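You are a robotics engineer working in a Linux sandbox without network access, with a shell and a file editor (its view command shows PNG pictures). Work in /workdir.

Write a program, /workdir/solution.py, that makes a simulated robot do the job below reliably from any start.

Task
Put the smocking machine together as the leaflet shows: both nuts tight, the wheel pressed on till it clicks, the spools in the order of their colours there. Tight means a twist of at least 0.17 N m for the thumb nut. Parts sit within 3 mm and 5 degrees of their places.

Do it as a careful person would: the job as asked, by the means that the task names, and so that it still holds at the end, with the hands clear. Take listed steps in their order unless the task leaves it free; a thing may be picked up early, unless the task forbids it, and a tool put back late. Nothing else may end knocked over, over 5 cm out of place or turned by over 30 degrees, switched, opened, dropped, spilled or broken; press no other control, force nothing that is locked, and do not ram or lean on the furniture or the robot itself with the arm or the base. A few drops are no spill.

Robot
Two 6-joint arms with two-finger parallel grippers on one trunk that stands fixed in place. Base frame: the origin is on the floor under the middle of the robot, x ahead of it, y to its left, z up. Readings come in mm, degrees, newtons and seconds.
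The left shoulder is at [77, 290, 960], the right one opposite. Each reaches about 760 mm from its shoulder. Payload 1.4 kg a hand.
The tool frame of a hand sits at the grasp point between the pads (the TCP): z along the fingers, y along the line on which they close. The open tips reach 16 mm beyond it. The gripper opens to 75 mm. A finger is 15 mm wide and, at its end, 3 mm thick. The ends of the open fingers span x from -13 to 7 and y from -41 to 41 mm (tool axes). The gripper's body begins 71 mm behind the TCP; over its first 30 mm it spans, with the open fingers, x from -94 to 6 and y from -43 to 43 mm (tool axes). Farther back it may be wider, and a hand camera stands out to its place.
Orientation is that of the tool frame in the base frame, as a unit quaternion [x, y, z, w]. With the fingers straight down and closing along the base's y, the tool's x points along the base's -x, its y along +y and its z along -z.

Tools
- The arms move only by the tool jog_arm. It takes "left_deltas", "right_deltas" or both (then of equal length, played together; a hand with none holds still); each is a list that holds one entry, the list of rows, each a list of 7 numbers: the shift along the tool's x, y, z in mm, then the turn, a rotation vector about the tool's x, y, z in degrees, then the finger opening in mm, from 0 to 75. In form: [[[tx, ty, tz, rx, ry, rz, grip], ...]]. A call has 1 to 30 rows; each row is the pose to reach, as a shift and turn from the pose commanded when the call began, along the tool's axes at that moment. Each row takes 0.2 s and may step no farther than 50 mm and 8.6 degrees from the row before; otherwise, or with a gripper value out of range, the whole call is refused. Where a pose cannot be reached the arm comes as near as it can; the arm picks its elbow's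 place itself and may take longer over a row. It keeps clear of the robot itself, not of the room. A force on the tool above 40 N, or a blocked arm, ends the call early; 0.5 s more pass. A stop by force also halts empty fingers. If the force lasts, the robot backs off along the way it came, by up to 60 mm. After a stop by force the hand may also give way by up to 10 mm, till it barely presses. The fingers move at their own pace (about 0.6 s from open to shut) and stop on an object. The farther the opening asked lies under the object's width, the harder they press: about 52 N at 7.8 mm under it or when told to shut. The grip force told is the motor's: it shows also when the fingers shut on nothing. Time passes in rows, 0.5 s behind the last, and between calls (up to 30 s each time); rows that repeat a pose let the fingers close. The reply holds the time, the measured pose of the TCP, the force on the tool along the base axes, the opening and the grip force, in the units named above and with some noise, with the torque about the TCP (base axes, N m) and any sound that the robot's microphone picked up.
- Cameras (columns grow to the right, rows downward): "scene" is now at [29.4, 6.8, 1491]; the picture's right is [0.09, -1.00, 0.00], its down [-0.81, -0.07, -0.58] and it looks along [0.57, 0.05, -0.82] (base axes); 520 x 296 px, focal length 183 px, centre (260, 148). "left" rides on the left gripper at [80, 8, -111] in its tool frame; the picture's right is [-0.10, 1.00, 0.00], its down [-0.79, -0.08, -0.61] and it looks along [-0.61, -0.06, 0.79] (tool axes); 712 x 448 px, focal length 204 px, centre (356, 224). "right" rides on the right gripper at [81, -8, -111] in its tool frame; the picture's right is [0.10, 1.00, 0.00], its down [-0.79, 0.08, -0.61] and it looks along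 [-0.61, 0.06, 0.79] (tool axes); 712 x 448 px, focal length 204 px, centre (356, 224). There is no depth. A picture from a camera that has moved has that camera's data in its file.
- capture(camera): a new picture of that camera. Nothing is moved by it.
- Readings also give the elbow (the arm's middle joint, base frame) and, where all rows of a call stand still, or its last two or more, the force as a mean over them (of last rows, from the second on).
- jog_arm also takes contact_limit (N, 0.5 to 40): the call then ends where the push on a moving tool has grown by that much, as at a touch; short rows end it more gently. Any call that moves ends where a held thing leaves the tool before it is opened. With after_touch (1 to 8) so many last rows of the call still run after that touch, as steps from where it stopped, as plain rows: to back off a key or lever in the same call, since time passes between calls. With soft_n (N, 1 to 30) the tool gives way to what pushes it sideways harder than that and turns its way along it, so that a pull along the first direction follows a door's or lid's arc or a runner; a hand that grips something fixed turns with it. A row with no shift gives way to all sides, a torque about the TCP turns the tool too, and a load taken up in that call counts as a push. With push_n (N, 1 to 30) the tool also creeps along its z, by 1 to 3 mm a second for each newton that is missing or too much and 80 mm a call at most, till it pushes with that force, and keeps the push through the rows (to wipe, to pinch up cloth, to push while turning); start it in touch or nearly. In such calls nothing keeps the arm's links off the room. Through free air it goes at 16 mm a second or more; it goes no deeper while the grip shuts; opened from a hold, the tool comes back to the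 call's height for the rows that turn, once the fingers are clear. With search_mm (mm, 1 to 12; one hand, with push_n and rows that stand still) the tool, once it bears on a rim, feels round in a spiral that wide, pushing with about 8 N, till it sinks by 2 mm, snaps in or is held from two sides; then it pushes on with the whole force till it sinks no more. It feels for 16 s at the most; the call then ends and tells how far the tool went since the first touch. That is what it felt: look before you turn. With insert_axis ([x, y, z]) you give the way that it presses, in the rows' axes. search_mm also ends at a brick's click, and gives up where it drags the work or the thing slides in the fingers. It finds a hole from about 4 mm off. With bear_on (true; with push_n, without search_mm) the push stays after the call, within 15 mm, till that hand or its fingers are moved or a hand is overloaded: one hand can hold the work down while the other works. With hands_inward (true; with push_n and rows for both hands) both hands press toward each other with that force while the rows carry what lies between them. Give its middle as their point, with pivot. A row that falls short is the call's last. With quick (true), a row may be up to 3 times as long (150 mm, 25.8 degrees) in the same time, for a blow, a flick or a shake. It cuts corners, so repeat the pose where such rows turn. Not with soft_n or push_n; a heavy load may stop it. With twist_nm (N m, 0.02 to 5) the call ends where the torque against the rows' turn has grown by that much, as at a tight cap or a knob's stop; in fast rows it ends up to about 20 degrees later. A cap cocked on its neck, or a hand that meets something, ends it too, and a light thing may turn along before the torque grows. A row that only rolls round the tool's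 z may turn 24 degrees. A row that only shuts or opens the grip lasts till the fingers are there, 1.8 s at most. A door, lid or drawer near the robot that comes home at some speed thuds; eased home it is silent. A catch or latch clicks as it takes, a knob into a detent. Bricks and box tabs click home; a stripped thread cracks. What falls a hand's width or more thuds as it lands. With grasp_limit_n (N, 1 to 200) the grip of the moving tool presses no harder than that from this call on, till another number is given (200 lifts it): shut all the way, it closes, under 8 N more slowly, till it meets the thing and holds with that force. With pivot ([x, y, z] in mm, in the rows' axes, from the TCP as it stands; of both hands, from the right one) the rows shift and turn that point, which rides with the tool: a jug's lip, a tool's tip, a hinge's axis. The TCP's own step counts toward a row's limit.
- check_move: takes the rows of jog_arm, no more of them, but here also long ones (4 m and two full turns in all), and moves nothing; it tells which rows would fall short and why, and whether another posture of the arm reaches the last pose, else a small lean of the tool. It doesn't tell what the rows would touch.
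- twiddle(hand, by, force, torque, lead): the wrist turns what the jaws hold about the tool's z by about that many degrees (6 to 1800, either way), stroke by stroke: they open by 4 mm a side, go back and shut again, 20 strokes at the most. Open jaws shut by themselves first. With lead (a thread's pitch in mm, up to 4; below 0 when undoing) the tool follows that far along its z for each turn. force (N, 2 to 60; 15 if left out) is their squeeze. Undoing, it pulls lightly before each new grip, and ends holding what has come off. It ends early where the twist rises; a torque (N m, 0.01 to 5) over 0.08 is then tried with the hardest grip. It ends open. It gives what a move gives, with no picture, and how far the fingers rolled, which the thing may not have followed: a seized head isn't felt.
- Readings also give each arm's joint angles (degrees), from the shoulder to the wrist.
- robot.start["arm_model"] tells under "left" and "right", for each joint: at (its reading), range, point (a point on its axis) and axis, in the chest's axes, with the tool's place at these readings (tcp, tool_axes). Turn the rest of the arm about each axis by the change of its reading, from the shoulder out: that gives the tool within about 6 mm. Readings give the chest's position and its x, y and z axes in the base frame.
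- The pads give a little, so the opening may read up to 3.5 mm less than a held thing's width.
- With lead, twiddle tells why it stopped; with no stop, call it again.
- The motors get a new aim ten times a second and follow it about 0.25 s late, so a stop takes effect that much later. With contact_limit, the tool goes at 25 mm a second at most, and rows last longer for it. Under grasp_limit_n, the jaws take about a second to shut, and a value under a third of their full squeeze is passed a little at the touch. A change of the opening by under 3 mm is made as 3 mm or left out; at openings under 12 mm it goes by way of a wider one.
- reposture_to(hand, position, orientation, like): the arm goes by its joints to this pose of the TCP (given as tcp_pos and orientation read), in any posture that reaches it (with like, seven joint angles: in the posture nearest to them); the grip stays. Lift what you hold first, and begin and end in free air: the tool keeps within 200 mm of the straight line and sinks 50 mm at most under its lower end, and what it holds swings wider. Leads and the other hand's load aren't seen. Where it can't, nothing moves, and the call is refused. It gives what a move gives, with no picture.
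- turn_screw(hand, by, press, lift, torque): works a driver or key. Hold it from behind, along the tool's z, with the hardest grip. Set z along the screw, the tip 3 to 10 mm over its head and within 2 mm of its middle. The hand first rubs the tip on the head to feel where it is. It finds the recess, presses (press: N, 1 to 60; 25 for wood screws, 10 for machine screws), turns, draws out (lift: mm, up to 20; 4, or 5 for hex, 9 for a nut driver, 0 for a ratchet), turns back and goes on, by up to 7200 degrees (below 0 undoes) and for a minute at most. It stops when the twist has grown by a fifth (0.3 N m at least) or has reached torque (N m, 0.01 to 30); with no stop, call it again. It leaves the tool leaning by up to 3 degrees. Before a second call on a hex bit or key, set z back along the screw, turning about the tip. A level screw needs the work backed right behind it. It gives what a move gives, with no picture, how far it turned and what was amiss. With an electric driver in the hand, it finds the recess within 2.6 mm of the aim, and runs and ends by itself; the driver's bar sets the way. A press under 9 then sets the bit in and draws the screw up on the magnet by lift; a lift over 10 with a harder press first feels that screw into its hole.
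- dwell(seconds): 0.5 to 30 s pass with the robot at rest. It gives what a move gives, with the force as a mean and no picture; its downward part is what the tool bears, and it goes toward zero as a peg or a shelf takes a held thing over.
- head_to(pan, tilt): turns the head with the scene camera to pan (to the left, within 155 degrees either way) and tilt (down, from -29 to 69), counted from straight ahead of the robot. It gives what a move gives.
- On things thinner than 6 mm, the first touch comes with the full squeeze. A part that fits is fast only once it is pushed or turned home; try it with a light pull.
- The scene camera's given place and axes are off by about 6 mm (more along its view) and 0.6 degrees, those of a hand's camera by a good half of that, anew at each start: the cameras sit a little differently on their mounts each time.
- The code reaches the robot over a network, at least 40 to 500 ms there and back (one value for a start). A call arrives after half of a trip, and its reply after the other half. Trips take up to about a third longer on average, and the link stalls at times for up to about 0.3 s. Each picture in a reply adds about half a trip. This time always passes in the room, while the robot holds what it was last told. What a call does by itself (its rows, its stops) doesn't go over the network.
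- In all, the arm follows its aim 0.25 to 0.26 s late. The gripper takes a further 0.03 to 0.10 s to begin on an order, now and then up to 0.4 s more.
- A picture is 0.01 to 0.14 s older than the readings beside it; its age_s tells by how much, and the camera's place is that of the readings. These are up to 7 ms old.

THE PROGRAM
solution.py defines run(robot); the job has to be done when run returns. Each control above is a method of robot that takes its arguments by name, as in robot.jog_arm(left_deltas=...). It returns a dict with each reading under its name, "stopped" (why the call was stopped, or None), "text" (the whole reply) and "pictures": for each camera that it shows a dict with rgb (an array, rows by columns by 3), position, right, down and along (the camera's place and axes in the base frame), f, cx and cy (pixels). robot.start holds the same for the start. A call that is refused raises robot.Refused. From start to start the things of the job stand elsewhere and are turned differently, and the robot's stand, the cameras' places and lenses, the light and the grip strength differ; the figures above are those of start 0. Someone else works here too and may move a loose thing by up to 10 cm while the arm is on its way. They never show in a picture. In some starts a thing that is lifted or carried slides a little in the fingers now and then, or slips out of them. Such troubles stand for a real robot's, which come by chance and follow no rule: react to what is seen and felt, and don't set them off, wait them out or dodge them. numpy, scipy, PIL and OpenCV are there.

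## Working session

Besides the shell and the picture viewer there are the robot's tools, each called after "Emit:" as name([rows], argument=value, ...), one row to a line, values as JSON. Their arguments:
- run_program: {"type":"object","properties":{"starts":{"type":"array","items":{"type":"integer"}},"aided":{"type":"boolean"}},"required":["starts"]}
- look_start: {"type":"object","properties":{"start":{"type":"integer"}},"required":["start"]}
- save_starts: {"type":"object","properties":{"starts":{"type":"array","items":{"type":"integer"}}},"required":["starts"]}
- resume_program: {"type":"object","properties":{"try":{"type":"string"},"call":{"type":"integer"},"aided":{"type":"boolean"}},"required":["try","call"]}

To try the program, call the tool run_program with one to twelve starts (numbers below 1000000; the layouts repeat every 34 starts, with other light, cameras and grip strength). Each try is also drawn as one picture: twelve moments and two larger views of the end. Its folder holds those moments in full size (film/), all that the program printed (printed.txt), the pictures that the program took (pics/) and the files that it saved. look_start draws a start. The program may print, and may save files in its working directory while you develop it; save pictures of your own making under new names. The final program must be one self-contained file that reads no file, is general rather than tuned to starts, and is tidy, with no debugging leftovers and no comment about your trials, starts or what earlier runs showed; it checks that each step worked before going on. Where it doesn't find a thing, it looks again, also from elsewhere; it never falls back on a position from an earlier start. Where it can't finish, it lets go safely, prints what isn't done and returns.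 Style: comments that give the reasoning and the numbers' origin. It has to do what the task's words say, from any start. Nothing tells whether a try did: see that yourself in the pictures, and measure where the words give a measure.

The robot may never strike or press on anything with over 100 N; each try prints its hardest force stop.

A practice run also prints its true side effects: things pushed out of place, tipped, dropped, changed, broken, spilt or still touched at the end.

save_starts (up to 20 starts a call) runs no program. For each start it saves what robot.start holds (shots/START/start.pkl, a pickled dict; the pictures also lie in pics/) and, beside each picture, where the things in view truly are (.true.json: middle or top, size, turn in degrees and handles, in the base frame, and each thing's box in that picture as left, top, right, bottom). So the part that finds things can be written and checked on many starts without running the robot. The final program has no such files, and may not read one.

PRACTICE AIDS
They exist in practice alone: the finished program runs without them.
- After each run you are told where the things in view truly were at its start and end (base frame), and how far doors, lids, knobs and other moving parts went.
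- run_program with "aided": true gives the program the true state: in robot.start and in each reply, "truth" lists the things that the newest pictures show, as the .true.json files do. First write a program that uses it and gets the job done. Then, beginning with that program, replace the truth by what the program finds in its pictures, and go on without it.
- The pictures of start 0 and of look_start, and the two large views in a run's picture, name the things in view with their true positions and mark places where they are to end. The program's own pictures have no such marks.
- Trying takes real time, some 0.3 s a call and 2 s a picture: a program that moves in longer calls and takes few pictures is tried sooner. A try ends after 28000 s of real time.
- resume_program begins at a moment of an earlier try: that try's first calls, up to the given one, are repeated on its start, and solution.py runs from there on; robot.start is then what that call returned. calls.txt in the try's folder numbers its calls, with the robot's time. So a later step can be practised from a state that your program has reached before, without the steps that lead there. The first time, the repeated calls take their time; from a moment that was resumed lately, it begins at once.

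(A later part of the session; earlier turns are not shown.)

```bash
cd /workdir; cat src/k_seat.py src/l_nut.py src/m_wheel.py
```

```text
from j_carry import *
# ----------------------------------------------------------------------------
# Fitting a part into its place
# ----------------------------------------------------------------------------

SLIDING = (*ROLLERS, WHEEL)  # these have some 3.6 mm of play to each side along their axis
# Where the tries at a rim are aimed, in mm along and across the camera's line of sight: one view tells least of distance.
AIMS = [(0, 0), (0, 0), (0, 0), (1.3, 0), (-1.3, 0), (0, 1.3), (0, -1.3), (2.6, 0), (-2.6, 0)]


class Place:
    """Where a part belongs, in the frame of the machine's base.
    way: the direction in which it goes in; rims: for each thing that it has to find its way into or onto, how far
    short of its pose it meets that, and how far short it has surely passed it; foot: the point of it that meets the
    first rim, from the pose's origin; stir: the radius in which it feels for the way; short: how far short it stops
    until it is screwed or pressed home; force: the last push in N, each of which is a millimetre or two of the arm's give."""

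    def __init__(self, name, kind, T, rims, foot, stir, way=-Z, short=0.0, force=3.0):
        self.name, self.kind, self.T, self.rims, self.foot, self.stir = name, kind, T, rims, T[:3, 3] + foot, stir
        self.way, self.short, self.force, self.entry = way, short, force, rims[0][0]
        self.thing, self.done, self.failures, self.trims = None, False, 0, 0

    def pose(self, world):
        """The part's pose once it is seated."""
        return shifted(world.base[1] @ self.T, -self.way * self.short)

    def station(self, world):
        # The wheel goes on sideways, where no hand has a stiff line; it is pushed by allowing for the wrist's give.
        # That is the right hand's work, for the left one has to back the machine up.
        care, sides = (1.0, (-1,)) if self.kind is WHEEL else (4.0, (1, -1))
        return Station(self.kind, world.base[1] @ self.T, -self.way * (self.entry + 12), RELEASE_ROOM, care, sides=sides)


def places():
    """The leaflet's steps in their order. The heights follow from the parts' sizes: the drive roller lies on the
    bottom of the cheeks' slots, the blocks on its journals, the top roller on them, the straps on the cheeks.
    The top roller may hang on a block's flange, and a wheel that misses its spigot shoves the roller along, so these
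    two have passed only when they are nearly home."""
    axle, top = CHEEK_FOOT + CHEEK_SLOT + JOURNAL, CHEEK_FOOT + CHEEK_HEIGHT

    def pair(kind, x, z, *rest, **more):
        return [Place("%s %s" % (name, kind.name), kind, pose((x, side * SLOT_Y, z)), *rest, **more)
                for name, side in (("right", -1), ("left", 1))]

    return [*pair(CHEEK, SLOT_X, CHEEK_FOOT, [(12, 9.5)], 0 * Z, 3),
            Place(DRIVE_ROLLER.name, DRIVE_ROLLER, pose((SLOT_X, 0, axle), LYING), [(35, 32.5)], 0 * Z, 0),
            *pair(BLOCK, SLOT_X, axle + 13, [(27, 24)], -7 * Z, 3),
            Place(TOP_ROLLER.name, TOP_ROLLER, pose((SLOT_X, 0, axle + 26), LYING), [(9, 2.2)], 0 * Z, 0),
            *pair(STRAP, SLOT_X, top + 4.3, [(17.5, 14.5), (7.7, 5.8)], (STUD_X, 0, -4.3), 3),
            *pair(NUT, SLOT_X + STUD_X, top + 15.5, [(8.7, 7.7)], -6.7 * Z, 2.5, short=6.6, force=6.0),
            Place(WHEEL.name, WHEEL, pose((SLOT_X, -109.7, axle), LYING), [(10, 3.0)], 7 * Y, 2.5, way=Y, short=2.0),
            *[Place("spool %d from the left" % (k + 1), SPOOL, pose((PIN_X, y, BASE + 15)), [(22, 19.5)], -15 * Z, 2.5)
              for k, y in enumerate(PIN_Y)]]


class Seating:
    """The held part's way into its place. T is that likeness of the place's pose which suits the grasp."""

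    def __init__(self, arm, place, T):
        self.arm, self.place, self.T, self.way, self.foot = arm, place, T, place.way, apply(inv(T), place.foot)

    def target(self, short, offset=0 * Z):
        return shifted(self.arm.world.base[1] @ self.T, offset - self.way * short)

    def over(self, short, offset=0 * Z):
        return self.target(short, offset) @ inv(self.arm.grasp)

    def across(self, v):
        return v - self.way * (v @ self.way)

    def miss(self, free=False):
        """How far the part's foot is seen to be short of its place, and how far aside."""
        seen, view = check_hold(self.arm, free)
        if not view.base_seen:
            raise Trouble("the machine's base is not to be seen")
        miss = apply(seen, self.foot) - apply(self.target(0), self.foot)
        return -miss @ self.way, self.across(miss)

    def pass_rim(self, rim, passed):
        """Each try scatters by a millimetre or two. What the misses have in common is allowed for in the next."""
        arm, place, errors = self.arm, self.place, []
        along = unit(self.across((arm.tool() @ arm.mount)[:3, 3] - place.foot))
        for aim in AIMS:
            offset = aim @ np.array([along, np.cross(self.way, along)]) - sum(errors, 0 * Z) / (len(errors) + 0.6)
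            arm.slide(self.over(rim + 3.5, offset), 4.0)
            if rim == place.entry:
                arm.settle(self.over(rim + 3.5, offset), 2.8 if place.stir else 1.5, apply(arm.grasp, self.foot))
            self.miss(free=rim == place.entry)
            push(arm, self.target(passed - 1.5, offset), self.foot, 3.0, place.stir, self.way)
            left, aside = self.miss()
            trace("  rim", rim, offset, "%.1f" % left, arm.force, aside)  # DEV
            if left < passed:
                return left
            errors.append((aside - offset).clip(-5, 5))
        raise Trouble("the %s does not go in" % place.kind.name)

    def go_home(self, left):
        """Pushes on by 12 mm at a time, so that a jam meets no more than some 25 N. A part that stops for good just
        short of its place may only have slid in the fingers; that is for the look after letting go to tell."""
        place, stalls = self.place, 0
        while stalls < 4:
            if stalls > 1:  # lets a wedged part come free
                self.arm.slide(self.over(left + 3), 4.0)
            push(self.arm, self.target(max(left - 12, place.short)), self.foot, place.force, max(place.stir, 1.5) if stalls else 0, self.way)
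            before, left = left, self.miss()[0]
            trace("  seat", "%.1f" % left, self.arm.force)  # DEV
            stalls += left > before - 3
            if left < place.short + (4.5 if stalls > 2 and not place.short else 1.5):
                return
        raise Trouble("the %s jams" % place.kind.name)

    def enter(self):
        arm, place = self.arm, self.place
        arm.travel(arm.joints(self.over(place.entry + 12)).clip(*JOINT_RANGE.T))
        self.miss(free=True)
        if spare(arm.joints(self.over(0))) < -1 or HAND_CLOUD.clearance(arm.world.relief(), self.over(place.short), arm.width) < -2.5:
            raise Trouble("the %s has slid too far in the fingers" % place.kind.name)
        self.go_home([self.pass_rim(*rim) for rim in place.rims][-1])

    def withdraw(self):
        """Draws the part back out of whatever it has entered."""
        ahead = apply(self.target(0), self.foot) - apply(self.arm.tool() @ self.arm.grasp, self.foot)
        if ahead @ self.way < self.place.entry + 6 and norm(self.across(ahead)) < 15:
            self.arm.slide(self.over(self.place.entry + 8), 4.0)


def centre_roller(arm, place):
    """Slides a roller to the middle of its play, held by itself or by its wheel. Its friction takes 2 to 3 N, which
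    is more than 5 mm of the arm's give, so the push grows until it follows."""
    force = 0.0
    for _ in range(8):
        T = check_hold(arm, free=False)[0]
        miss = apply(inv(arm.world.base[1]), T[:3, 3])[1] - place.T[1, 3]
        trace("  roller off %.1f %.1f" % (miss, force))  # DEV
        if abs(miss) < 0.9:
            break
        force = force * (force * miss > 0) + np.sign(miss) * np.clip(0.35 * abs(miss), 0.7, 1.4)
        way = -arm.world.base[1][:3, 1] * np.sign(miss)
        push(arm, shifted(T, way * abs(miss)), 0 * Z, abs(force), way=way)
    if force:
        arm.send(arm.ease())


def near_enough(kind, T, home):
    """The task's 3 mm and 5 degrees, less a little for the error of seeing. The play along an axis is seen to apart."""
    miss = gap(T, home)
    miss[1] /= 4 if kind in SLIDING else 1
    return norm(miss[:3]) < 2.8 and norm(miss[3:]) < 4.5


def fit_fitted(views, world, thing, covered=True):
    """Measures a fitted part. A light one may hang higher than it should, unless later parts cover it."""
    others = world.bodies(but=thing)
    views = best_views(views, apply(thing.T, thing.kind.corners.mean(0)), [], 3)
    shifts = (3.5 * Y, -3.5 * Y) if thing.kind in SLIDING else () if covered or thing.kind.weight > 0.5 else (4 * Z, 8 * Z)
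    starts = [thing.T] + [shifted(thing.T, shift) for shift in shifts]
    fits = [fit_thing(views, thing.kind.shape, T, T, belief((1.5, 1.5, 1), 2), others) for T in starts]
    fit = fits[0] if thing.kind not in SLIDING and fits[0].share > max(f.share for f in fits) - 0.08 else max(fits, key=lambda f: f.share)
    trace("sits", thing.kind.name, "%.2f %d" % (fit.share, fit.visible), gap(fit.T, thing.T), np.array([f.share for f in fits]), thing.T[:3, 3])  # DEV
    return fit


def sits(views, world, thing, covered=False):
    """Whether the views show a fitted part in its place; None if they show too little of it."""
    fit = fit_fitted(views, world, thing, covered)
    return bool(fit.share > 0.45 and near_enough(thing.kind, fit.T, thing.T)) if fit.visible > 50 else None


def tipped(views, world, nut):
    """Where a nut has got to if its cheek is tipped in its slot. All that the cheek carries is measured as one."""
    mine = [t for t in world.things if t.fitted and t.kind in (CHEEK, BLOCK, STRAP, NUT) and t.T[1, 3] * nut.T[1, 3] > 0]
    foot, shape = next(t.T for t in mine if t.kind is CHEEK), Shape()
    for thing in mine:
        shape.add(thing.kind.shape, inv(foot) @ thing.T)
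    others = [world.board, world.base] + [t.body for t in world.things if not (t.lost or t in mine)]
    # It tips over a corner of its foot, 25 mm from the middle, or sideways within the slot's play.
    starts = [nudge(foot, np.array([0, 0, 0.44 * abs(ahead), aside, ahead, 0])) for ahead in (0, -4, 4, -8, 8) for aside in (0, -3, 3)]
    views = best_views(views, nut.T[:3, 3], [], 3)
    fit = best_fit([fit_thing(views, shape, T, T, belief((0.5, 0.5, 1), (2, 2, 0.5)), others, (2, 1.4, 1, 0.8)) for T in starts])
    trace("tipped", nut.T[1, 3], "%.2f %d" % (fit.share, fit.visible), gap(fit.T, foot), gap(fit.T @ inv(foot) @ nut.T, nut.T)[:3])  # DEV
    return fit.T @ inv(foot) @ nut.T if fit.share > 0.45 else nut.T


def find_hanging(views, world, place, thing):
    """Looks for a part in its place, or hanging askew over it; if it is not there, it is lost."""
    others, home = world.bodies(but=thing), place.pose(world)
    tilts = np.array([0 * X, X, -X, Y, -Y]) * 12
    starts = [nudge(home, np.r_[-place.way * short, tilt]) for short in (0, 5, 10, 16, 23) for tilt in tilts]
    fit = best_fit([fit_thing(views, thing.kind.shape, T, T, belief(3, 8), others, (4, 2.5, 1.5, 1, 0.8)) for T in starts])
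    trace("hanging", thing.kind.name, "%.2f %d" % (fit.share, fit.visible), gap(fit.T, home))  # DEV
    thing.lost = fit.share < 0.58 or fit.found < 80
    # At the axle's height a wheel can only be on its spigot, from which it can't be lifted.
    on_spigot = thing.kind is WHEEL and abs(fit.T[2, 3] - home[2, 3]) < 3
    thing.fitted = not thing.lost and (on_spigot or near_enough(thing.kind, fit.T, home))
    thing.T, thing.leaning = home if thing.fitted and not on_spigot else fit.T, not thing.fitted
    place.thing, place.done = thing if thing.fitted else None, False
from k_seat import *
# ----------------------------------------------------------------------------
# Screwing a nut down. The robot's own twiddle turns about the tool's z as it is read, which is degrees off and
# can't be stood upright at far places; so the strokes are made here, about the stud's true axis
# ----------------------------------------------------------------------------

PITCH = 1.0  # mm a turn, as the nut is seen to sink
STROKE, NUT_OPENING = 140, 36.0  # degrees that one call's rows can turn, and 6 mm of room on each side of the nut
TIGHT = 0.23  # N m: a third more than the task's 0.17, for the torque is only reckoned from the motors


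class Strokes:
    """An arm, the fingers' tilt, their tips' height over the nut's middle, and the azimuths (clockwise) of a stroke."""

    def __init__(self, arm, tilt, rise, centres, relief):
        self.arm, self.tilt, self.rise, self.cost = arm, tilt, rise, np.inf
        azimuths = np.arange(180, -181, -5)
        tools = np.array([self.tools(centre, azimuths) for centre in centres])
        q = arm.joints(np.concatenate([tools, shifted(tools[:1], Z * 20)]))
        left = spare(q).min(0)
        for opening in (24, NUT_OPENING + 2):
            left[left > 4] *= HAND_CLOUD.clearance(relief, tools[-1, left > 4], opening) >= 0
        for first, count in itertools.product(range(len(azimuths)), range(7, STROKE // 5 + 2)):
            some = slice(first, first + count)
            if len(left[some]) == count and left[some].min() > 4:
                strain = 0.7 * cramp(left[some].min()) + (max(70 - q[0, some, 2].min(), 0) / 30) ** 2
                cost = 3 * STROKE / (5 * count - 5) + ((tilt - 15) / 25) ** 2 + rise / 2 + strain
                if cost < self.cost:
                    self.cost, self.start, self.end = cost, azimuths[first], azimuths[some][-1]

    def tools(self, centre, azimuths):
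        """The more the fingers are tilted, the farther their tips reach past the stud, or the nut would squirt out."""
        tips = [centre + rot(Z, azimuth) @ (max(self.tilt - 15, 0) / 8, 0, self.rise) for azimuth in azimuths]
        return np.array([pointing(tip, azimuth, self.tilt) @ pose(-TIP_MIDDLE) for tip, azimuth in zip(tips, azimuths)])

    def turn(self, centre, start, end, opening, **options):
        """One call: the fingers shut or open, then the hand swings round the stud, easing in and out."""
        count = min(int(abs(end - start) / 5.4) + 2, 27)
        t = np.arange(1, count + 1) / count
        aims = self.arm.commands(self.arm.joints(self.tools(centre, start + (end - start) * t * t * (3 - 2 * t))))[0]
        self.arm.send([self.arm.aim] + aims + aims[-1:] * 2, opening, **options)

    def make(self, centre, angle, **options):
        """Turns the nut by that angle, bearing on it with 2 N, and comes back open. Returns how sure it is that the
        nut has stood fast: 1 where the twist has reached its limit, 0.5 where the fingers have slipped off, else 0."""
        arm, fast = self.arm, 0
        arm.load = -2.0
        try:
            self.turn(centre, self.start, self.start - angle, 0.0, **options)
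        except Trouble as stop:
            trace("  stop", stop, arm.moment)  # DEV
            fast = 1 if "torque" in str(stop) else 0.5 if "left the tool" in str(stop) else 0
            if not fast:
                raise
        finally:
            arm.load = 0.0
        middle = self.start - angle / 2
        width, azimuth = arm.width, middle + wrap(heading(arm.tool()[:3, 1]) - 90 - middle)
        trace("  stroke", options, fast, "%.2f" % arm.moment[2], width, "%.0f" % azimuth, arm.force)  # DEV
        if "twist_nm" in options:
            arm.send(arm.ease())
        self.turn(centre, azimuth, self.start, NUT_OPENING)
        if fast != 0.5 and not 19.5 < width < 26.5:
            raise Trouble("the fingers did not get hold of the nut on its stud")
        return fast


def plan_strokes(arms, place):
    world = arms[0].world
    centres, relief = [place.thing.T[:3, 3], apply(world.base[1], place.T[:3, 3])], world.relief(but=place.thing)
    best = min((Strokes(arm, tilt, rise, centres, relief) for arm in arms for tilt in range(5, 61, 5) for rise in (-1.0, 0.5)),
               key=lambda strokes: strokes.cost)
    if not np.isfinite(best.cost):
        raise Trouble("no hand has room to turn the %s" % place.name)
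    trace("strokes", best.arm.name, best.tilt, best.rise, best.start, best.end, best.cost)  # DEV
    return best


def tighten(strokes, place):
    """Runs the nut down under a light grip, which slips once it is seated. Then turns it with the hardest grip
    until the twist has twice reached the limit, in short strokes, since pads that slip on it walk off."""
    arm, nut, world, reach = strokes.arm, place.thing, strokes.arm.world, strokes.start - strokes.end

    def measure(expected):
        """The nut's height over its seat, and its middle, as seen."""
        view, home = arm.look(), world.base[1] @ place.T
        start = shifted(home, Z * expected)
        fit = fit_thing([view], NUT.shape, start, start, belief(1, 1), world.bodies(but=nut))
        trace("nut", "%.2f" % fit.share, fit.T[:3, 3] - home[:3, 3], arm.robot.true(NUT, fit.T, True))  # DEV
        if fit.share < 0.4:
            raise Trouble("the %s is not seen on its stud" % place.name)
        nut.T = shifted(home, Z * max(fit.T[2, 3] - home[2, 3], 0))
        return nut.T[2, 3] - home[2, 3], np.r_[(fit.T[:2, 3] + home[:2, 3]) / 2, nut.T[2, 3]]

    def start(centre):
        return strokes.tools(centre, [strokes.start])[0]

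    arm.travel(arm.joints(shifted(start(nut.T[:3, 3]), Z * 18)), NUT_OPENING)
    arm.look()
    arm.slide(start(nut.T[:3, 3]))
    first = height = nut.T[2, 3] - place.T[2, 3]
    angle = run = seated = fast = 0  # degrees of the last stroke, of all, and of the firm ones near the seat
    # Heights are seen to about a millimetre, and two turns more than make up for that.
    while fast < 2 and seated < 720 and run < 16 * 360:
        height, centre = measure(max(height - PITCH * angle / 360, 0))
        arm.settle(start(centre), 1.5)
        if height > 1.0 and PITCH * run / 360 < first + 1:
            angle = reach
            strokes.make(centre, angle, grasp_limit_n=15)
        else:
            angle = min(reach, 40 if fast else 70)
            sign = strokes.make(centre, angle, grasp_limit_n=200, twist_nm=TIGHT)
            fast, seated = fast + sign if sign else 0, seated + angle * (height < 1.8)
        run += angle
    arm.slide(shifted(arm.tool(), Z * 20))
    if height > 1.8:
        raise Trouble("the %s does not come down on its seat" % place.name)
    nut.T = world.base[1] @ place.T
from l_nut import *
# ----------------------------------------------------------------------------
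# Pressing the wheel home. That takes up to 25 N, which would shove the machine across the mat, so the other hand
# bears against the drive roller's far end, in line with the push. If it slips off that, it meets the cheek close by
# ----------------------------------------------------------------------------

TIP_CORNERS = box_corners((TIP_REAR, -2.5, TIP), (TIP_FRONT, 2.5, TIP))  # of the shut fingers
ROLLER_END = np.array([SLOT_X, 94.0, CHEEK_FOOT + CHEEK_SLOT + 3])  # low on it, for the fingers ride up under load


def backing_pose(arm):
    """The tool's pose with a corner of its shut fingers on the drive roller's left end, and that corner. The rest of
    the hand leans well away from the cheek, the wrist gives little, and the camera is high enough to see the board."""
    face, relief, options = apply(arm.world.base[1], ROLLER_END), arm.world.relief(), []
    for azimuth, tilt, roll in itertools.product(range(-110, -39, 10), range(35, 71, 5), range(0, 360, 20)):
        R = pointing(0 * Z, azimuth, tilt)[:3, :3] @ rot(Z, roll)
        corner = TIP_CORNERS[(TIP_CORNERS @ R[1]).argmin()]
        tool = pose(face - R @ corner, R)
        q = arm.joints(np.array([tool, shifted(tool, 20 * Y), shifted(tool, 20 * Y + 30 * Z)]))
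        hand = apply(tool, np.vstack(HAND_CLOUD.points(0, rough=True))) - face
        left, low = spare(q).min(), max(900 - (tool @ arm.mount)[2, 3], 0)
        if left > 8 and (hand[:, 1] > 0.3 * np.minimum(hand[:, 2], 50) - 4)[hand[:, 2] < 70].all():
            cost = (norm(arm.give(q[0], -20 * Y, at=corner)) / 10) ** 2 + (max(25 - left, 0) / 12) ** 2 + (low / 60) ** 2
            options.append((cost, tool, corner))
    for cost, tool, corner in sorted(options, key=lambda option: option[0]):
        if HAND_CLOUD.clearance(relief, shifted(tool, 7 * Y), 0) >= 0:
            trace("backing", cost, tool[:3, 2], tool[:3, 1]); backing_pose.note = cost, tool[:3, 2].round(2)  # DEV
            return tool, corner
    raise Trouble("the %s hand has no room behind the machine's left cheek" % arm.name)


def clicked(*arms):
    return any(sound in arm.heard for arm in arms for sound in ("snap", "click"))


def press_wheel(arm, other):
    """Both hands push toward each other, 4 N harder each time, until the wheel is heard to click."""
    backing, corner = backing_pose(other)
    other.travel(other.joints(shifted(backing, 20 * Y)), 0.0)
    other.look()
    other.slide(shifted(backing, 10 * Y))
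    other.settle(shifted(backing, 10 * Y), 2.0, corner)
    other.look()
    other.steer(backing, corner)
    # Each arm is bent from where it now stands. The far hand also bears down a little, against riding up.
    pushes = {arm: (arm.q.copy(), Y, arm.grasp[:3, 3]), other: (other.q.copy(), -Y - 0.1 * Z, corner)}
    try:
        for force in range(3, 40, 4):
            aims = {a: a.neutral(q) + a.give(q, way * force, at=at) for a, (q, way, at) in pushes.items()}
            jog({a: list(np.linspace(a.aim, aim, 6)[1:]) + [aim] * 2 for a, aim in aims.items()})
            trace("  press", force, arm.force, other.force, apply(other.tool(), corner) - apply(backing, corner), gap(arm.tool(), arm.tool(pushes[arm][0])), arm.heard.strip())  # DEV
            if clicked(arm, other) or max(norm(arm.force), norm(other.force)) > 35:  # the robot stops at 40 N
                break
    except Trouble:
        if not clicked(arm, other):
            raise
    finally:
        rest = {a: a.neutral(a.q) for a in (arm, other)}
        jog({a: list(np.linspace(a.aim, aim, 8)[1:]) + [aim] for a, aim in rest.items()})
        other.slide(shifted(other.tool(), 20 * Y))
    if not clicked(arm, other):
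        raise Trouble("the wheel has not clicked")
```

```bash
cd /workdir; cat src/e_find.py; sed -n 1,217p src/e_view.py
```

```text
from e_view import *
# ----------------------------------------------------------------------------
# Finding parts: patches that stand out from the surface under them, then the kind and pose that explain their edges
# ----------------------------------------------------------------------------

TABLE_TOP = np.array([[-228.0, -590.0], [300.0, 650.0]])  # where parts are looked for: the free part of the table


def paint(labels, view, corners, value):
    """Fills the outline of a convex body into a picture of labels."""
    local = apply(inv(view.T), corners)
    front, behind = local[local[:, 2] >= 5], local[local[:, 2] < 5]
    if len(front):  # what lies behind the camera is cut off
        cuts = [a + (b - a) * (a[2] - 5) / (a[2] - b[2]) for a in front for b in behind]
        local = np.vstack([front] + cuts)
        uv = view.centre + view.f * local[:, :2] / local[:, 2:]
        cv2.fillConvexPoly(labels, cv2.convexHull(np.round(uv).astype(np.int32)), value)


def surfaces(view, world):
    """For each pixel the number of the bare surface that it should show (1 table, 2 mat, ...), else 0."""
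    labels = np.zeros(view.size[::-1], np.uint8)
    paint(labels, view, box_corners((*TABLE_TOP[0] + 2, TABLE), (*TABLE_TOP[1], TABLE)), 1)
    floors = world.floors()
    for number, (solid, T) in enumerate(floors, 2):
        lo, hi = solid.corners.min(0), solid.corners.max(0)
        inset = 5.5 if number == 2 else 1.0  # the mat has a wooden rim
        paint(labels, view, apply(T, solid.corners), 0)
        paint(labels, view, apply(T, box_corners((*lo[:2] + inset, hi[2]), (*hi[:2] - inset, hi[2]))), number)
    for shape, T in world.bodies() + [(s, view.T @ T) for s, T in view.riders]:
        for solid in shape.solids:
            if not any(solid is floor for floor, _ in floors):
                paint(labels, view, apply(T, solid.corners), 0)
    kernel = np.ones((5, 5), np.uint8)
    return np.where(cv2.erode(labels, kernel) == cv2.dilate(labels, kernel), labels, 0)


def oddness(view, world):
    """For each pixel whether it differs from the surface round it: from -1 (no) to 1 (yes), 0 where there is no telling."""
    labels = surfaces(view, world)
    tone, odd = view.tone * np.float32([1, 2, 2]), np.zeros(labels.shape, np.float32)
    for number in np.unique(labels[labels > 0]):
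        mine = labels == number
        usual = np.median(tone[mine], axis=0)
        for limit in (0.3, 0.15):  # wood grain and soft shadows stay under 0.15
            weight = (mine * (0.01 + (np.linalg.norm(tone - usual, axis=2) < limit))).astype(np.float32)
            usual = cv2.blur(tone * weight[..., None], (61, 61)) / (cv2.blur(weight, (61, 61))[..., None] + 1e-6)
        odd[mine] = np.clip((np.linalg.norm(tone - usual, axis=2)[mine] - 0.18) / 0.1, -1, 1)
    return odd


def sharpness(view, points):
    """Pixels per mm at these points; 0 outside the picture."""
    uv, depth = view.project(points)
    return view.inside(uv, 6) * (depth > 20) * view.f / np.linalg.norm(points - view.T[:3, 3], axis=-1)


def patches(views, world):
    """Places where the views agree that something lies that is not known, the plainest first."""
    x, y = np.meshgrid(*[np.arange(lo, hi, 2.0) for lo, hi in TABLE_TOP.T], indexing="ij")
    grid = np.stack([x, y, x], -1)
    grid[..., 2] = world.level(grid) + 4
    bare = world.relief().height(grid, 0) < grid[..., 2]
    total, weights = 0, 0
    for view in views:
        view.odd = oddness(view, world)
        uv = view.project(grid)[0]
        weight = bare * sharpness(view, grid).clip(0, 1.5) ** 3
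        total = total + weight * sample(np.maximum(view.odd, 0), uv)
        weights = weights + weight * sample(np.abs(view.odd), uv)
    mean = cv2.GaussianBlur(total, (0, 0), 2.5) / (cv2.GaussianBlur(weights, (0, 0), 2.5) + 0.05)
    mean *= cv2.GaussianBlur(np.float32(bare), (0, 0), 2.5)
    patches.map = mean  # DEV
    peaks = (mean == cv2.dilate(mean, np.ones((5, 5)))) & (mean > 0.4)
    _, _, stats, middles = cv2.connectedComponentsWithStats(np.uint8(mean > 0.5))
    for column, row in middles[1:][stats[1:, cv2.CC_STAT_AREA] > 150]:  # a long part's peak may be far from its middle
        peaks[int(row), int(column)] = True
    return grid[peaks][distinct(mean[peaks], grid[peaks], 11, 30)] if peaks.any() else []


def best_views(views, point, others, count):
    """The views that show the surroundings of a point largest and least hidden."""
    near = point + box_corners((-9, -9, 0), (9, 9, 10))
    worth = np.array([(sharpness(v, near).clip(0, 1.3) * ~v.hidden(near, others)).mean() for v in views])
    return [views[k] for k in np.argsort(-worth)[:count] if worth[k] > max(0.3, 0.4 * worth.max())]


def close_up(view, spot, radius):
    """What lies round a spot, redrawn at one pixel a mm as if the camera looked straight at it."""
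    eye = view.T[:3, 3]
    R = swing(view.T[:3, 2], spot - eye) @ view.T[:3, :3]
    u, v = np.meshgrid(*[np.arange(-radius, radius) + 0.5] * 2)
    uv = view.project(spot + u[..., None] * R[:, 0] + v[..., None] * R[:, 1])[0]
    rgb = cv2.GaussianBlur(view.rgb, (0, 0), 0.35 * view.f / view.project(spot)[1])
    near = View(dict(rgb=sample(rgb, uv), position=eye, right=R[:, 0], down=R[:, 1], along=R[:, 2], f=norm(spot - eye), cx=radius, cy=radius))
    near.riders = [(shape, inv(near.T) @ view.T @ T) for shape, T in view.riders]
    near.odd = sample(view.odd, uv) * view.inside(uv)
    return near


def postures(kind, spot, world):
    """The ways in which a part may lie at a spot, as (pose, leaning). Next to a step it may lean on that, tipped
    over one of its own edges."""
    ways = circle(0 * Z, Z, 1.0, 24)[0]
    levels = world.level(spot + ways * 24)
    uphill, found = unit((levels - levels.mean()) @ ways), []
    for rest in kind.rests:
        period = 0 if kind.round and abs(rest[2, 2]) > 0.9 else 180 if len(kind.flips) > 1 else 360
        reach = np.linalg.norm((kind.corners @ rest.T)[:, :2], axis=1).max()
        for yaw in np.linspace(0, period, int(np.radians(period) * reach / 4.5) + 1, endpoint=False):
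            R = rot(Z, yaw)
            found += [(kind.resting(R @ rest, *spot[:2], level), False) for level in np.unique(levels)]
            for side, lean in itertools.product((R @ X, -R @ X, R @ Y, -R @ Y) if period else [uphill], (14, 30, 44)):
                if side @ uphill > 0.3:
                    found.append((kind.resting(rot(np.cross(side, Z), lean) @ R @ rest, *spot[:2], levels.min()), True))
    return found


def silhouette(view, shape, T):
    mask = np.zeros(view.size[::-1], np.uint8)
    for solid in shape.solids:
        paint(mask, view, apply(T, solid.corners), 1)
    return mask


def best_shift(views, kind, T, reach=16):
    """The score of the level shift of the pose T that agrees best with close-ups, and the shifted pose."""
    shifts = np.zeros(((reach + 1) ** 2, 3))
    shifts[:, :2], score = np.mgrid[-reach:reach + 1:2, -reach:reach + 1:2].reshape(2, -1).T, 0
    for view in views:
        points, tangents, weights = view.edges([(kind.shape, T)])
        uv, normal = view.normals(points, tangents)
        k = np.round(np.arctan2(normal[:, 1], normal[:, 0]) * DIRECTIONS / np.pi).astype(int) % DIRECTIONS
        moves = view.project(T[:3, 3] + shifts)[0] - view.project(T[:3, 3])[0]
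        at = np.round(uv + moves[:, None]).clip(0, view.size - 1).astype(int)
        score = score + (view.edge_maps(1.4)[k, at[..., 1], at[..., 0]] - 0.07) @ weights
        covered = cv2.matchTemplate(np.pad(view.odd, reach), np.float32(silhouette(view, kind.shape, T)), cv2.TM_CCORR)
        score = score + 0.02 * sample(covered, moves[None] + reach)[0]
    return score.max(), shifted(T, shifts[score.argmax()])


def resting_belief(leaning, doubt):
    """What is known of a part's pose before it is looked at: lying flat fixes its height and tilt."""
    return belief((doubt, doubt, 1.5 if leaning else 0.15), (6, 6, 2 * doubt) if leaning else (0.4, 0.4, 2 * doubt))


class Offer:
    """One explanation of a patch. Its score counts the pixels of edge that are found, less a third for each that
    should be, and a twentieth for each pixel of its area that stands out."""

    def __init__(self, views, kind, T, leaning, others):
        fit = fit_thing(views, kind.shape, T, T, resting_belief(leaning, 4), others, (3, 2, 1.3, 0.9))
        masks = [silhouette(view, kind.shape, fit.T) > 0 for view in views]
        covered = sum(view.odd[mask].sum() for view, mask in zip(views, masks))
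        self.kind, self.T, self.leaning, self.share = kind, fit.T, leaning, fit.share
        self.odd = covered / max(sum(mask.sum() for mask in masks), 1)
        self.score = (fit.found - fit.visible / 3 + covered / 20) / len(views) * (0.9 if leaning else 1)

    def rests(self, world, relief):
        """Whether a part can lie so: it touches what is under it, and is not inside anything but a thin peg."""
        cloud = apply(self.T, self.kind.cloud)
        above = cloud[:, 2] - relief.height(cloud, 0)
        if self.leaning:
            return (above < -2).mean() < 0.04 and (cloud[:, 2] - relief.height(cloud, 2))[cloud[:, 2] > cloud[:, 2].min() + 4].min() < 3
        return (above < -2).mean() < 0.08 and np.abs(world.level(self.T[:3, 3] + box_corners((-3, -3, 0), (3, 3, 0))) - cloud[:, 2].min()).min() < 1.5


def explain(views, world, spot, kinds):
    """What may lie at a spot, the best offer first."""
    others, relief = world.bodies(), world.relief()
    radius = int(max(np.linalg.norm(kind.corners, axis=1).max() for kind in kinds)) + 26
    views = [close_up(view, spot, radius) for view in best_views(views, spot, others, 4)]
    if not views:
        return []
    others = [(shape, T) for shape, T in others if any(norm(apply(T, s.middle) - spot) < s.radius + 120 for s in shape.solids)]
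    guesses = [(*best_shift(views[:3], kind, T), kind, leaning) for kind in kinds for T, leaning in postures(kind, spot, world)]
    guesses.sort(key=lambda guess: -guess[0])
    offers = [Offer(views, kind, T, leaning, others) for kind, leaning in itertools.product(kinds, (False, True))
              for score, T, *_ in [g for g in guesses if g[2] is kind and g[3] == leaning][:5] if score > max(0, 0.55 * guesses[0][0])]
    return sorted((offer for offer in offers if offer.rests(world, relief)), key=lambda offer: -offer.score)


def shade(view, points):
    """The logarithm of the red, green and blue at these points; the 8 keeps the grain of dark areas down."""
    return np.log(sample(view.rgb, view.project(points)[0][None])[0] + 8.0)


def thread_colour(views, world, spool):
    """The colour of a spool's thread. It is taken against the grey mat, since each camera has its own cast."""
    round_it = circle(0 * Z, Z, 1.0, 36)[0]
    normals = np.tile(round_it, (5, 1)) @ spool.T[:3, :3].T
    points = apply(spool.T, np.vstack([round_it * 11.2 + Z * z for z in (-8, -4, 0, 4, 8)]))
    colours = []
    for view in views:
        facing = (normals * unit(view.T[:3, 3] - points)).sum(1) * sharpness(view, points) > 0.25
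        seen = points[facing & ~view.hidden(points, world.bodies())]
        mat = view.rgb[surfaces(view, world) == 2] if len(seen) else []
        if len(mat) > 1000:
            colours.append(shade(view, seen) - np.log(np.median(mat, axis=0) + 8))
    return np.median(np.vstack(colours), axis=0) if colours else None


def check_loose(views, world):
    """Marks the loose parts as lost that the views should show well and don't. Returns them."""
    gone = []
    for thing in world.loose():
        others = world.bodies(but=thing)
        near = [view for view in best_views(views, thing.T[:3, 3], others, 3) if sharpness(view, thing.T[:3, 3]) > 0.6]
        if near:
            fit = fit_thing(near, thing.kind.shape, thing.T, thing.T, resting_belief(thing.leaning, 1.5), others, (2, 1.3, 0.9))
            if fit.visible > 70 and fit.share < 0.5: trace("  weak", thing.kind.name, thing.T[:3, 3], "%.2f %d" % (fit.share, fit.visible))  # DEV
            if fit.visible > 70 and fit.share < 0.3:
                gone.append(thing)
    for thing in gone:
        thing.lost = True
    return gone


def check_holders(views, world):
    """Looks for lost parts in the board's rack, cradle and stand."""
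    for kind, T in HOLDERS:
        thing = next((t for t in world.lost() if t.kind is kind), None)
        if thing and all(norm(t.T[:3, 3] - T[:3, 3]) > 15 for t in world.loose()):
            others = world.bodies()
            starts = [T @ pose(Z * slid) for slid in ((0, -6, 6, -12, 12) if kind in ROLLERS else (0,))]
            near = best_views(views, T[:3, 3], others, 4)
            fit = best_fit([fit_thing(near, kind.shape, start, start, belief((1, 1.5, 0.3), 0.5), others) for start in starts])
            trace("holder", kind.name, "%.2f %d" % (fit.share, fit.found), gap(fit.T, T))  # DEV
            if fit.share > 0.5 and fit.found > 100:
                thing.T, thing.lost, thing.leaning = fit.T, False, False


def place_lost(views, world):
    """Gives the lost parts their places, as far as the views show them. A part that is found hides its own patch
    and edges from the search for the next."""
    def accept(offer):
        mine = [t for t in world.lost() if t.kind is offer.kind]
        if mine and offer.rests(world, world.relief()):
            thing, others = min(mine, key=lambda t: 0 if t.T is None else norm(t.T[:3, 3] - offer.T[:3, 3])), world.bodies()
            thing.T = fit_thing(best_views(views, offer.T[:3, 3], others, 4), thing.kind.shape, offer.T, offer.T,
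                                resting_belief(offer.leaning, 1.5), others, (1.5, 1, 0.8)).T
            thing.lost, thing.leaning = False, offer.leaning
            found.append(thing)
            trace("found", thing.kind.name, thing.T[:3, 3], thing.T[2, :3], offer.leaning, "%d %.2f %.2f" % (offer.score, offer.share, offer.odd))  # DEV

    def taken(spot):
        return any(np.linalg.norm((apply(t.T, t.kind.cloud) - spot)[:, :2], axis=1).min() < 5 for t in found)

    check_holders(views, world)
    found = []
    for least_score in (70, 45):  # a part's outline scores 55 or more, shadows and the board's corners under 45
        doubtful = []
        for spot in patches(views, world) if world.lost() else []:
            kinds = [kind for kind in PARTS if any(t.kind is kind for t in world.lost())]
            for offer in explain(views, world, spot, kinds)[:1] if kinds and not taken(spot) else []:
                if offer.score > 70 and offer.share > 0.6 and offer.odd > 0.5:
                    accept(offer)
                elif offer.score > least_score and offer.share > 0.5 and offer.odd > -0.1:
                    doubtful.append(offer)
        for offer in sorted(doubtful, key=lambda offer: -offer.score):
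            accept(offer)
    for thing in found:
        if thing.kind is SPOOL:
            thing.colour = thread_colour(views, world, thing)
from d_parts import *
# ----------------------------------------------------------------------------
# Pictures, and fitting shapes to their edges
# ----------------------------------------------------------------------------

DIRECTIONS = 12  # bins of edge direction in the maps for coarse searches


def sample(image, uv):
    uv = uv.astype(np.float32)
    return cv2.remap(image, uv[..., 0], uv[..., 1], cv2.INTER_LINEAR, borderMode=cv2.BORDER_REPLICATE)


class View:
    """A picture, its camera's pose (axes: right, down, along) and the (shape, pose) pairs that ride with it."""

    def __init__(self, picture):
        self.rgb = np.asarray(picture["rgb"], np.uint8)
        axes = np.array([picture["right"], picture["down"], picture["along"]], float).T
        self.told = pose(picture["position"], Rotation.from_matrix(axes).as_matrix())
        self.T = self.told.copy()
        self.f = float(picture["f"])
        self.centre = np.array([picture["cx"], picture["cy"]]) - 0.5  # pixel indices count from a pixel's middle
        self.size = np.array(self.rgb.shape[1::-1])
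        self.riders = []
        # Brightness and two colour differences, the latter weighted up since shading hardly changes them.
        # A lens blurs light, not grey values, so edges are located with the camera's gamma undone. The
        # logarithm makes contrasts count alike in light and shade; the 25 keeps the grain of black areas down.
        rgb = self.rgb.astype(np.float32)
        mix = np.float32([[0.3, 1.2, 0.5], [0.5, -1.2, 0.5], [0.2, 0, -1.0]])
        self.light = cv2.GaussianBlur(110 * (rgb / 110) ** 1.8, (0, 0), 0.6) @ mix
        self.tone = np.log(cv2.GaussianBlur(rgb, (0, 0), 0.6) + 25) @ mix
        self.maps = {}

    def project(self, points, T=None):
        """Pixels and depths of points in the base frame, for the camera at T."""
        local = apply(inv(self.T if T is None else T), points)
        return self.centre + self.f * local[..., :2] / np.maximum(local[..., 2:], 1e-3), local[..., 2]

    def rays(self, uv):
        uv = (np.asarray(uv, float) - self.centre) / self.f
        return unit(np.concatenate([uv, np.ones_like(uv[..., :1])], -1) @ self.T[:3, :3].T)

    def on_level(self, uv, z):
        ray = self.rays(uv)
        return self.T[:3, 3] + ray * (z - self.T[2, 3]) / np.minimum(ray[..., 2:], -1e-3)

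    def inside(self, uv, border=3):
        return ((uv >= border) & (uv <= self.size - 1 - border)).all(-1)

    def hidden(self, points, things):
        """Which points are behind the things, or behind what rides with the camera."""
        hidden = np.zeros(len(points), bool)
        for shape, T in list(things) + [(s, self.T @ T) for s, T in self.riders]:
            rest = np.flatnonzero(~hidden)
            back = inv(T)
            hidden[rest] = shape.hides(apply(back, points[rest]), apply(back, self.T[:3, 3]))
        return hidden

    def edges(self, things, others=()):
        """The visible edge points of things (base frame), their tangents, and their lengths in pixels."""
        parts = []
        for shape, T in things:
            point, tangent, length = shape.edges(apply(inv(T), self.T[:3, 3]))
            parts.append(np.c_[apply(T, point), tangent @ T[:3, :3].T, length])
        rows = np.vstack(parts)
        uv, depth = self.project(rows[:, :3])
        pixels = np.linalg.norm(self.project(rows[:, :3] + rows[:, 3:6] * rows[:, 6:])[0] - uv, axis=1)
        # About one point for every 1.5 pixels of edge is all that the picture can tell apart.
        keep = (depth > 20) & self.inside(uv) & (np.diff(np.floor(np.cumsum(pixels.clip(0, 1.5)) / 1.5), prepend=0) > 0)
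        rows, pixels = rows[keep], pixels[keep].clip(1.5, 4)
        keep = ~self.hidden(rows[:, :3], list(things) + list(others))
        return rows[keep, :3], rows[keep, 3:6], pixels[keep]

    def normals(self, points, tangents):
        uv = self.project(points)[0]
        along = unit(self.project(points + tangents * 0.1)[0] - uv)
        return uv, np.stack([-along[..., 1], along[..., 0]], -1)

    def peaks(self, uv, normal, reach):
        """The picture's steps along each normal: offsets to a fraction of a pixel, and strengths from 0 to 1."""
        offsets = np.arange(-reach - 1, reach + 1.01, 0.5)
        line = uv[:, None] + normal[:, None] * offsets[:, None]
        along = normal[:, None, ::-1] * [1, -1]
        profile = sum(sample(self.light, line + along * k) for k in (-1, 0, 1)) / 3
        step = np.linalg.norm(profile[:, 2:] - profile[:, :-2], axis=2)
        left, mid, right = step[:, :-2], step[:, 1:-1], step[:, 2:]
        top = (mid > left) & (mid >= right)
        offset = offsets[2:-2] + 0.25 * top * (right - left) / np.maximum(2 * mid - left - right, 1e-6)
        contrast = mid / (profile[:, 2:-2, 0] + 10)
        return offset, top * contrast ** 2 / (contrast ** 2 + 0.09 ** 2)

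    def edge_maps(self, blur):
        """For each direction, how near a pixel is to an edge that runs so, less what chance gives there."""
        if blur not in self.maps:
            gx, gy = (cv2.Sobel(self.tone, cv2.CV_32F, *d, scale=1 / 8) for d in ((1, 0), (0, 1)))
            xx, xy, yy = (gx * gx).sum(2), (gx * gy).sum(2), (gy * gy).sum(2)
            across = 0.5 * np.arctan2(2 * xy, xx - yy)
            power = xx + yy
            strength = power / (power + 0.03 ** 2 + 1.5 * cv2.GaussianBlur(power, (0, 0), 2))
            maps = []
            for k in range(DIRECTIONS):
                m = strength * np.maximum(np.cos(2 * (across - k * np.pi / DIRECTIONS)), 0) ** 3
                m = cv2.GaussianBlur(m.astype(np.float32), (0, 0), blur) * np.sqrt(1 + blur ** 2)
                maps.append(m - 0.7 * cv2.GaussianBlur(m, (0, 0), 3 * blur + 2))
            self.maps[blur] = np.array(maps, np.float32)
        return self.maps[blur]

    def match(self, points, tangents, weights, blur):
        """Coarse scores of many sets of edge points (last two axes: point, xyz) at once."""
        uv, normal = self.normals(points, tangents)
        k = np.round(np.arctan2(normal[..., 1], normal[..., 0]) * DIRECTIONS / np.pi).astype(int) % DIRECTIONS
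        at = np.round(uv).clip(0, self.size - 1).astype(int)
        return (self.edge_maps(blur)[k, at[..., 1], at[..., 0]] * self.inside(uv)) @ weights


def edge_equations(view, points, tangents, weights, origin, spread):
    """Normal equations for a small move (mm, and degrees about origin) that lays the points on the picture's
    edges, looked for within about `spread` pixels; and the length of edge that is found already."""
    if len(points) == 0:
        return np.zeros((6, 6)), np.zeros(6), 0.0
    uv, normal = view.normals(points, tangents)
    offset, strength = view.peaks(uv, normal, np.ceil(2.5 * spread))
    fit = strength * np.exp(-0.5 * (offset / spread) ** 2)
    best = fit.argmax(1)[:, None]
    miss, fit = np.take_along_axis(offset, best, 1)[:, 0], np.take_along_axis(fit, best, 1)[:, 0]
    depth = view.project(points)[1][:, None]
    slope = np.c_[view.f * normal, -(normal * (uv - view.centre)).sum(1)] / depth @ view.T[:3, :3].T
    J = np.c_[slope, np.radians(np.cross(points - origin, slope))]
    # Errors along an edge go together over some 8 pixels, and are about half the spread.
    w = fit * weights / 8 / (0.5 * spread) ** 2
    return J.T @ (J * w[:, None]), J.T @ (w * miss), float(fit @ weights)


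def belief(shift, turn, R=None):
    """The information matrix of a pose known to these deviations (mm, degrees) along the axes R."""
    axes = np.kron(np.eye(2), np.eye(3) if R is None else R[:3, :3])
    return axes @ np.diag(np.r_[np.ones(3) * shift, np.ones(3) * turn] ** -2.0) @ axes.T


class Fit:
    """A fitted pose, its information matrix, and how many of the pixels of edge in view were found."""

    def __init__(self, T, information, found, visible):
        self.T, self.information, self.found, self.visible = T, information, found, visible
        self.share = found / max(visible, 1.0)


def fit_thing(views, shape, start, prior, information, others=(), spreads=(3, 2, 1.4, 1, 0.8)):
    """The pose of shape that agrees best with the views and with the prior pose."""
    T = start
    for spread in spreads:
        seen = [(v, *v.edges([(shape, T)], others)) for v in views]
        back = inv(T)
        for _ in range(3):
            move = T @ back
            H, g, found = information.copy(), information @ gap(prior, T), 0.0
            for view, points, tangents, weights in seen:
                h, b, f = edge_equations(view, apply(move, points), tangents @ move[:3, :3].T, weights, T[:3, 3], spread)
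                H, g, found = H + h, g + b, found + f
            T = nudge(T, np.linalg.solve(H, g))
    return Fit(T, H, found, sum(s[3].sum() for s in seen))


def best_fit(fits):
    """The best of several fits of one thing. The first is the likeliest, so another must beat it by a tenth."""
    worth = np.array([fit.found - fit.visible / 3 for fit in fits])
    worth[0] += 0.1 * abs(worth[0])
    return fits[worth.argmax()]


def fit_camera(sights, start, prior, information, others=(), spreads=(4, 2.5, 1.5, 1, 0.8)):
    """The camera pose that agrees best with the prior pose and with sights: (view, things in it) from one place."""
    T = start
    for spread in spreads:
        for view, _ in sights:
            view.T = T
        seen = [(view, *view.edges(things, others)) for view, things in sights]
        for _ in range(3):
            H, g, found = information.copy(), information @ gap(prior, T), 0.0
            for view, points, tangents, weights in seen:
                view.T = T
                h, b, f = edge_equations(view, points, tangents, weights, T[:3, 3], spread)
                H, g, found = H + h, g - b, found + f
            T = nudge(T, np.linalg.solve(H, g))
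    return Fit(T, H, found, sum(s[3].sum() for s in seen))


def distinct(scores, places, apart, count):
    """Indices of the best scores whose places are at least `apart` from each other."""
    scores, chosen = np.array(scores, float), []
    while len(chosen) < count and np.isfinite(scores.max()):
        chosen.append(int(scores.argmax()))
        scores[np.linalg.norm(places - places[chosen[-1]], axis=1) < apart] = -np.inf
    return chosen


def locate_camera(view, things, prior, information, others=()):
    """Like fit_camera, for a prior of any width: turning the camera makes up for most of any error of its pose,
    so turns are tried first, out to three deviations."""
    view.T = prior
    points, tangents, weights = view.edges(things, others)
    if len(points) == 0:
        return Fit(prior, information, 0.0, 0.0)
    eye = prior[:3, 3]
    variance = np.diag(np.linalg.inv(information))
    doubt = np.sqrt(variance[3:].max() + variance[:3].max() * np.degrees(1 / np.median(np.linalg.norm(points - eye, axis=1))) ** 2)
    if doubt < 0.6:
        return fit_camera([(view, things)], prior, prior, information, others, (3, 2, 1.4, 1, 0.8))
    steps = np.arange(-12, 13.0)
    turns = np.array([w for w in itertools.product(steps, repeat=3) if norm(w) <= min(3 * doubt, 12)])
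    some = slice(None, None, len(points) // 300 + 1)
    batches = np.array_split(Rotation.from_rotvec(turns, degrees=True).as_matrix(), len(turns) // 200 + 1)
    scores = np.concatenate([view.match((points[some] - eye) @ R + eye, tangents[some] @ R, weights[some], 3) for R in batches])
    fits = [fit_camera([(view, things)], nudge(prior, np.r_[0, 0, 0, turns[k]]), prior, information, others, (7, 5, 3, 2, 1.4, 1, 0.8))
            for k in distinct(scores, turns, 2.5, 4)]
    return max(fits, key=lambda fit: fit.found)
```

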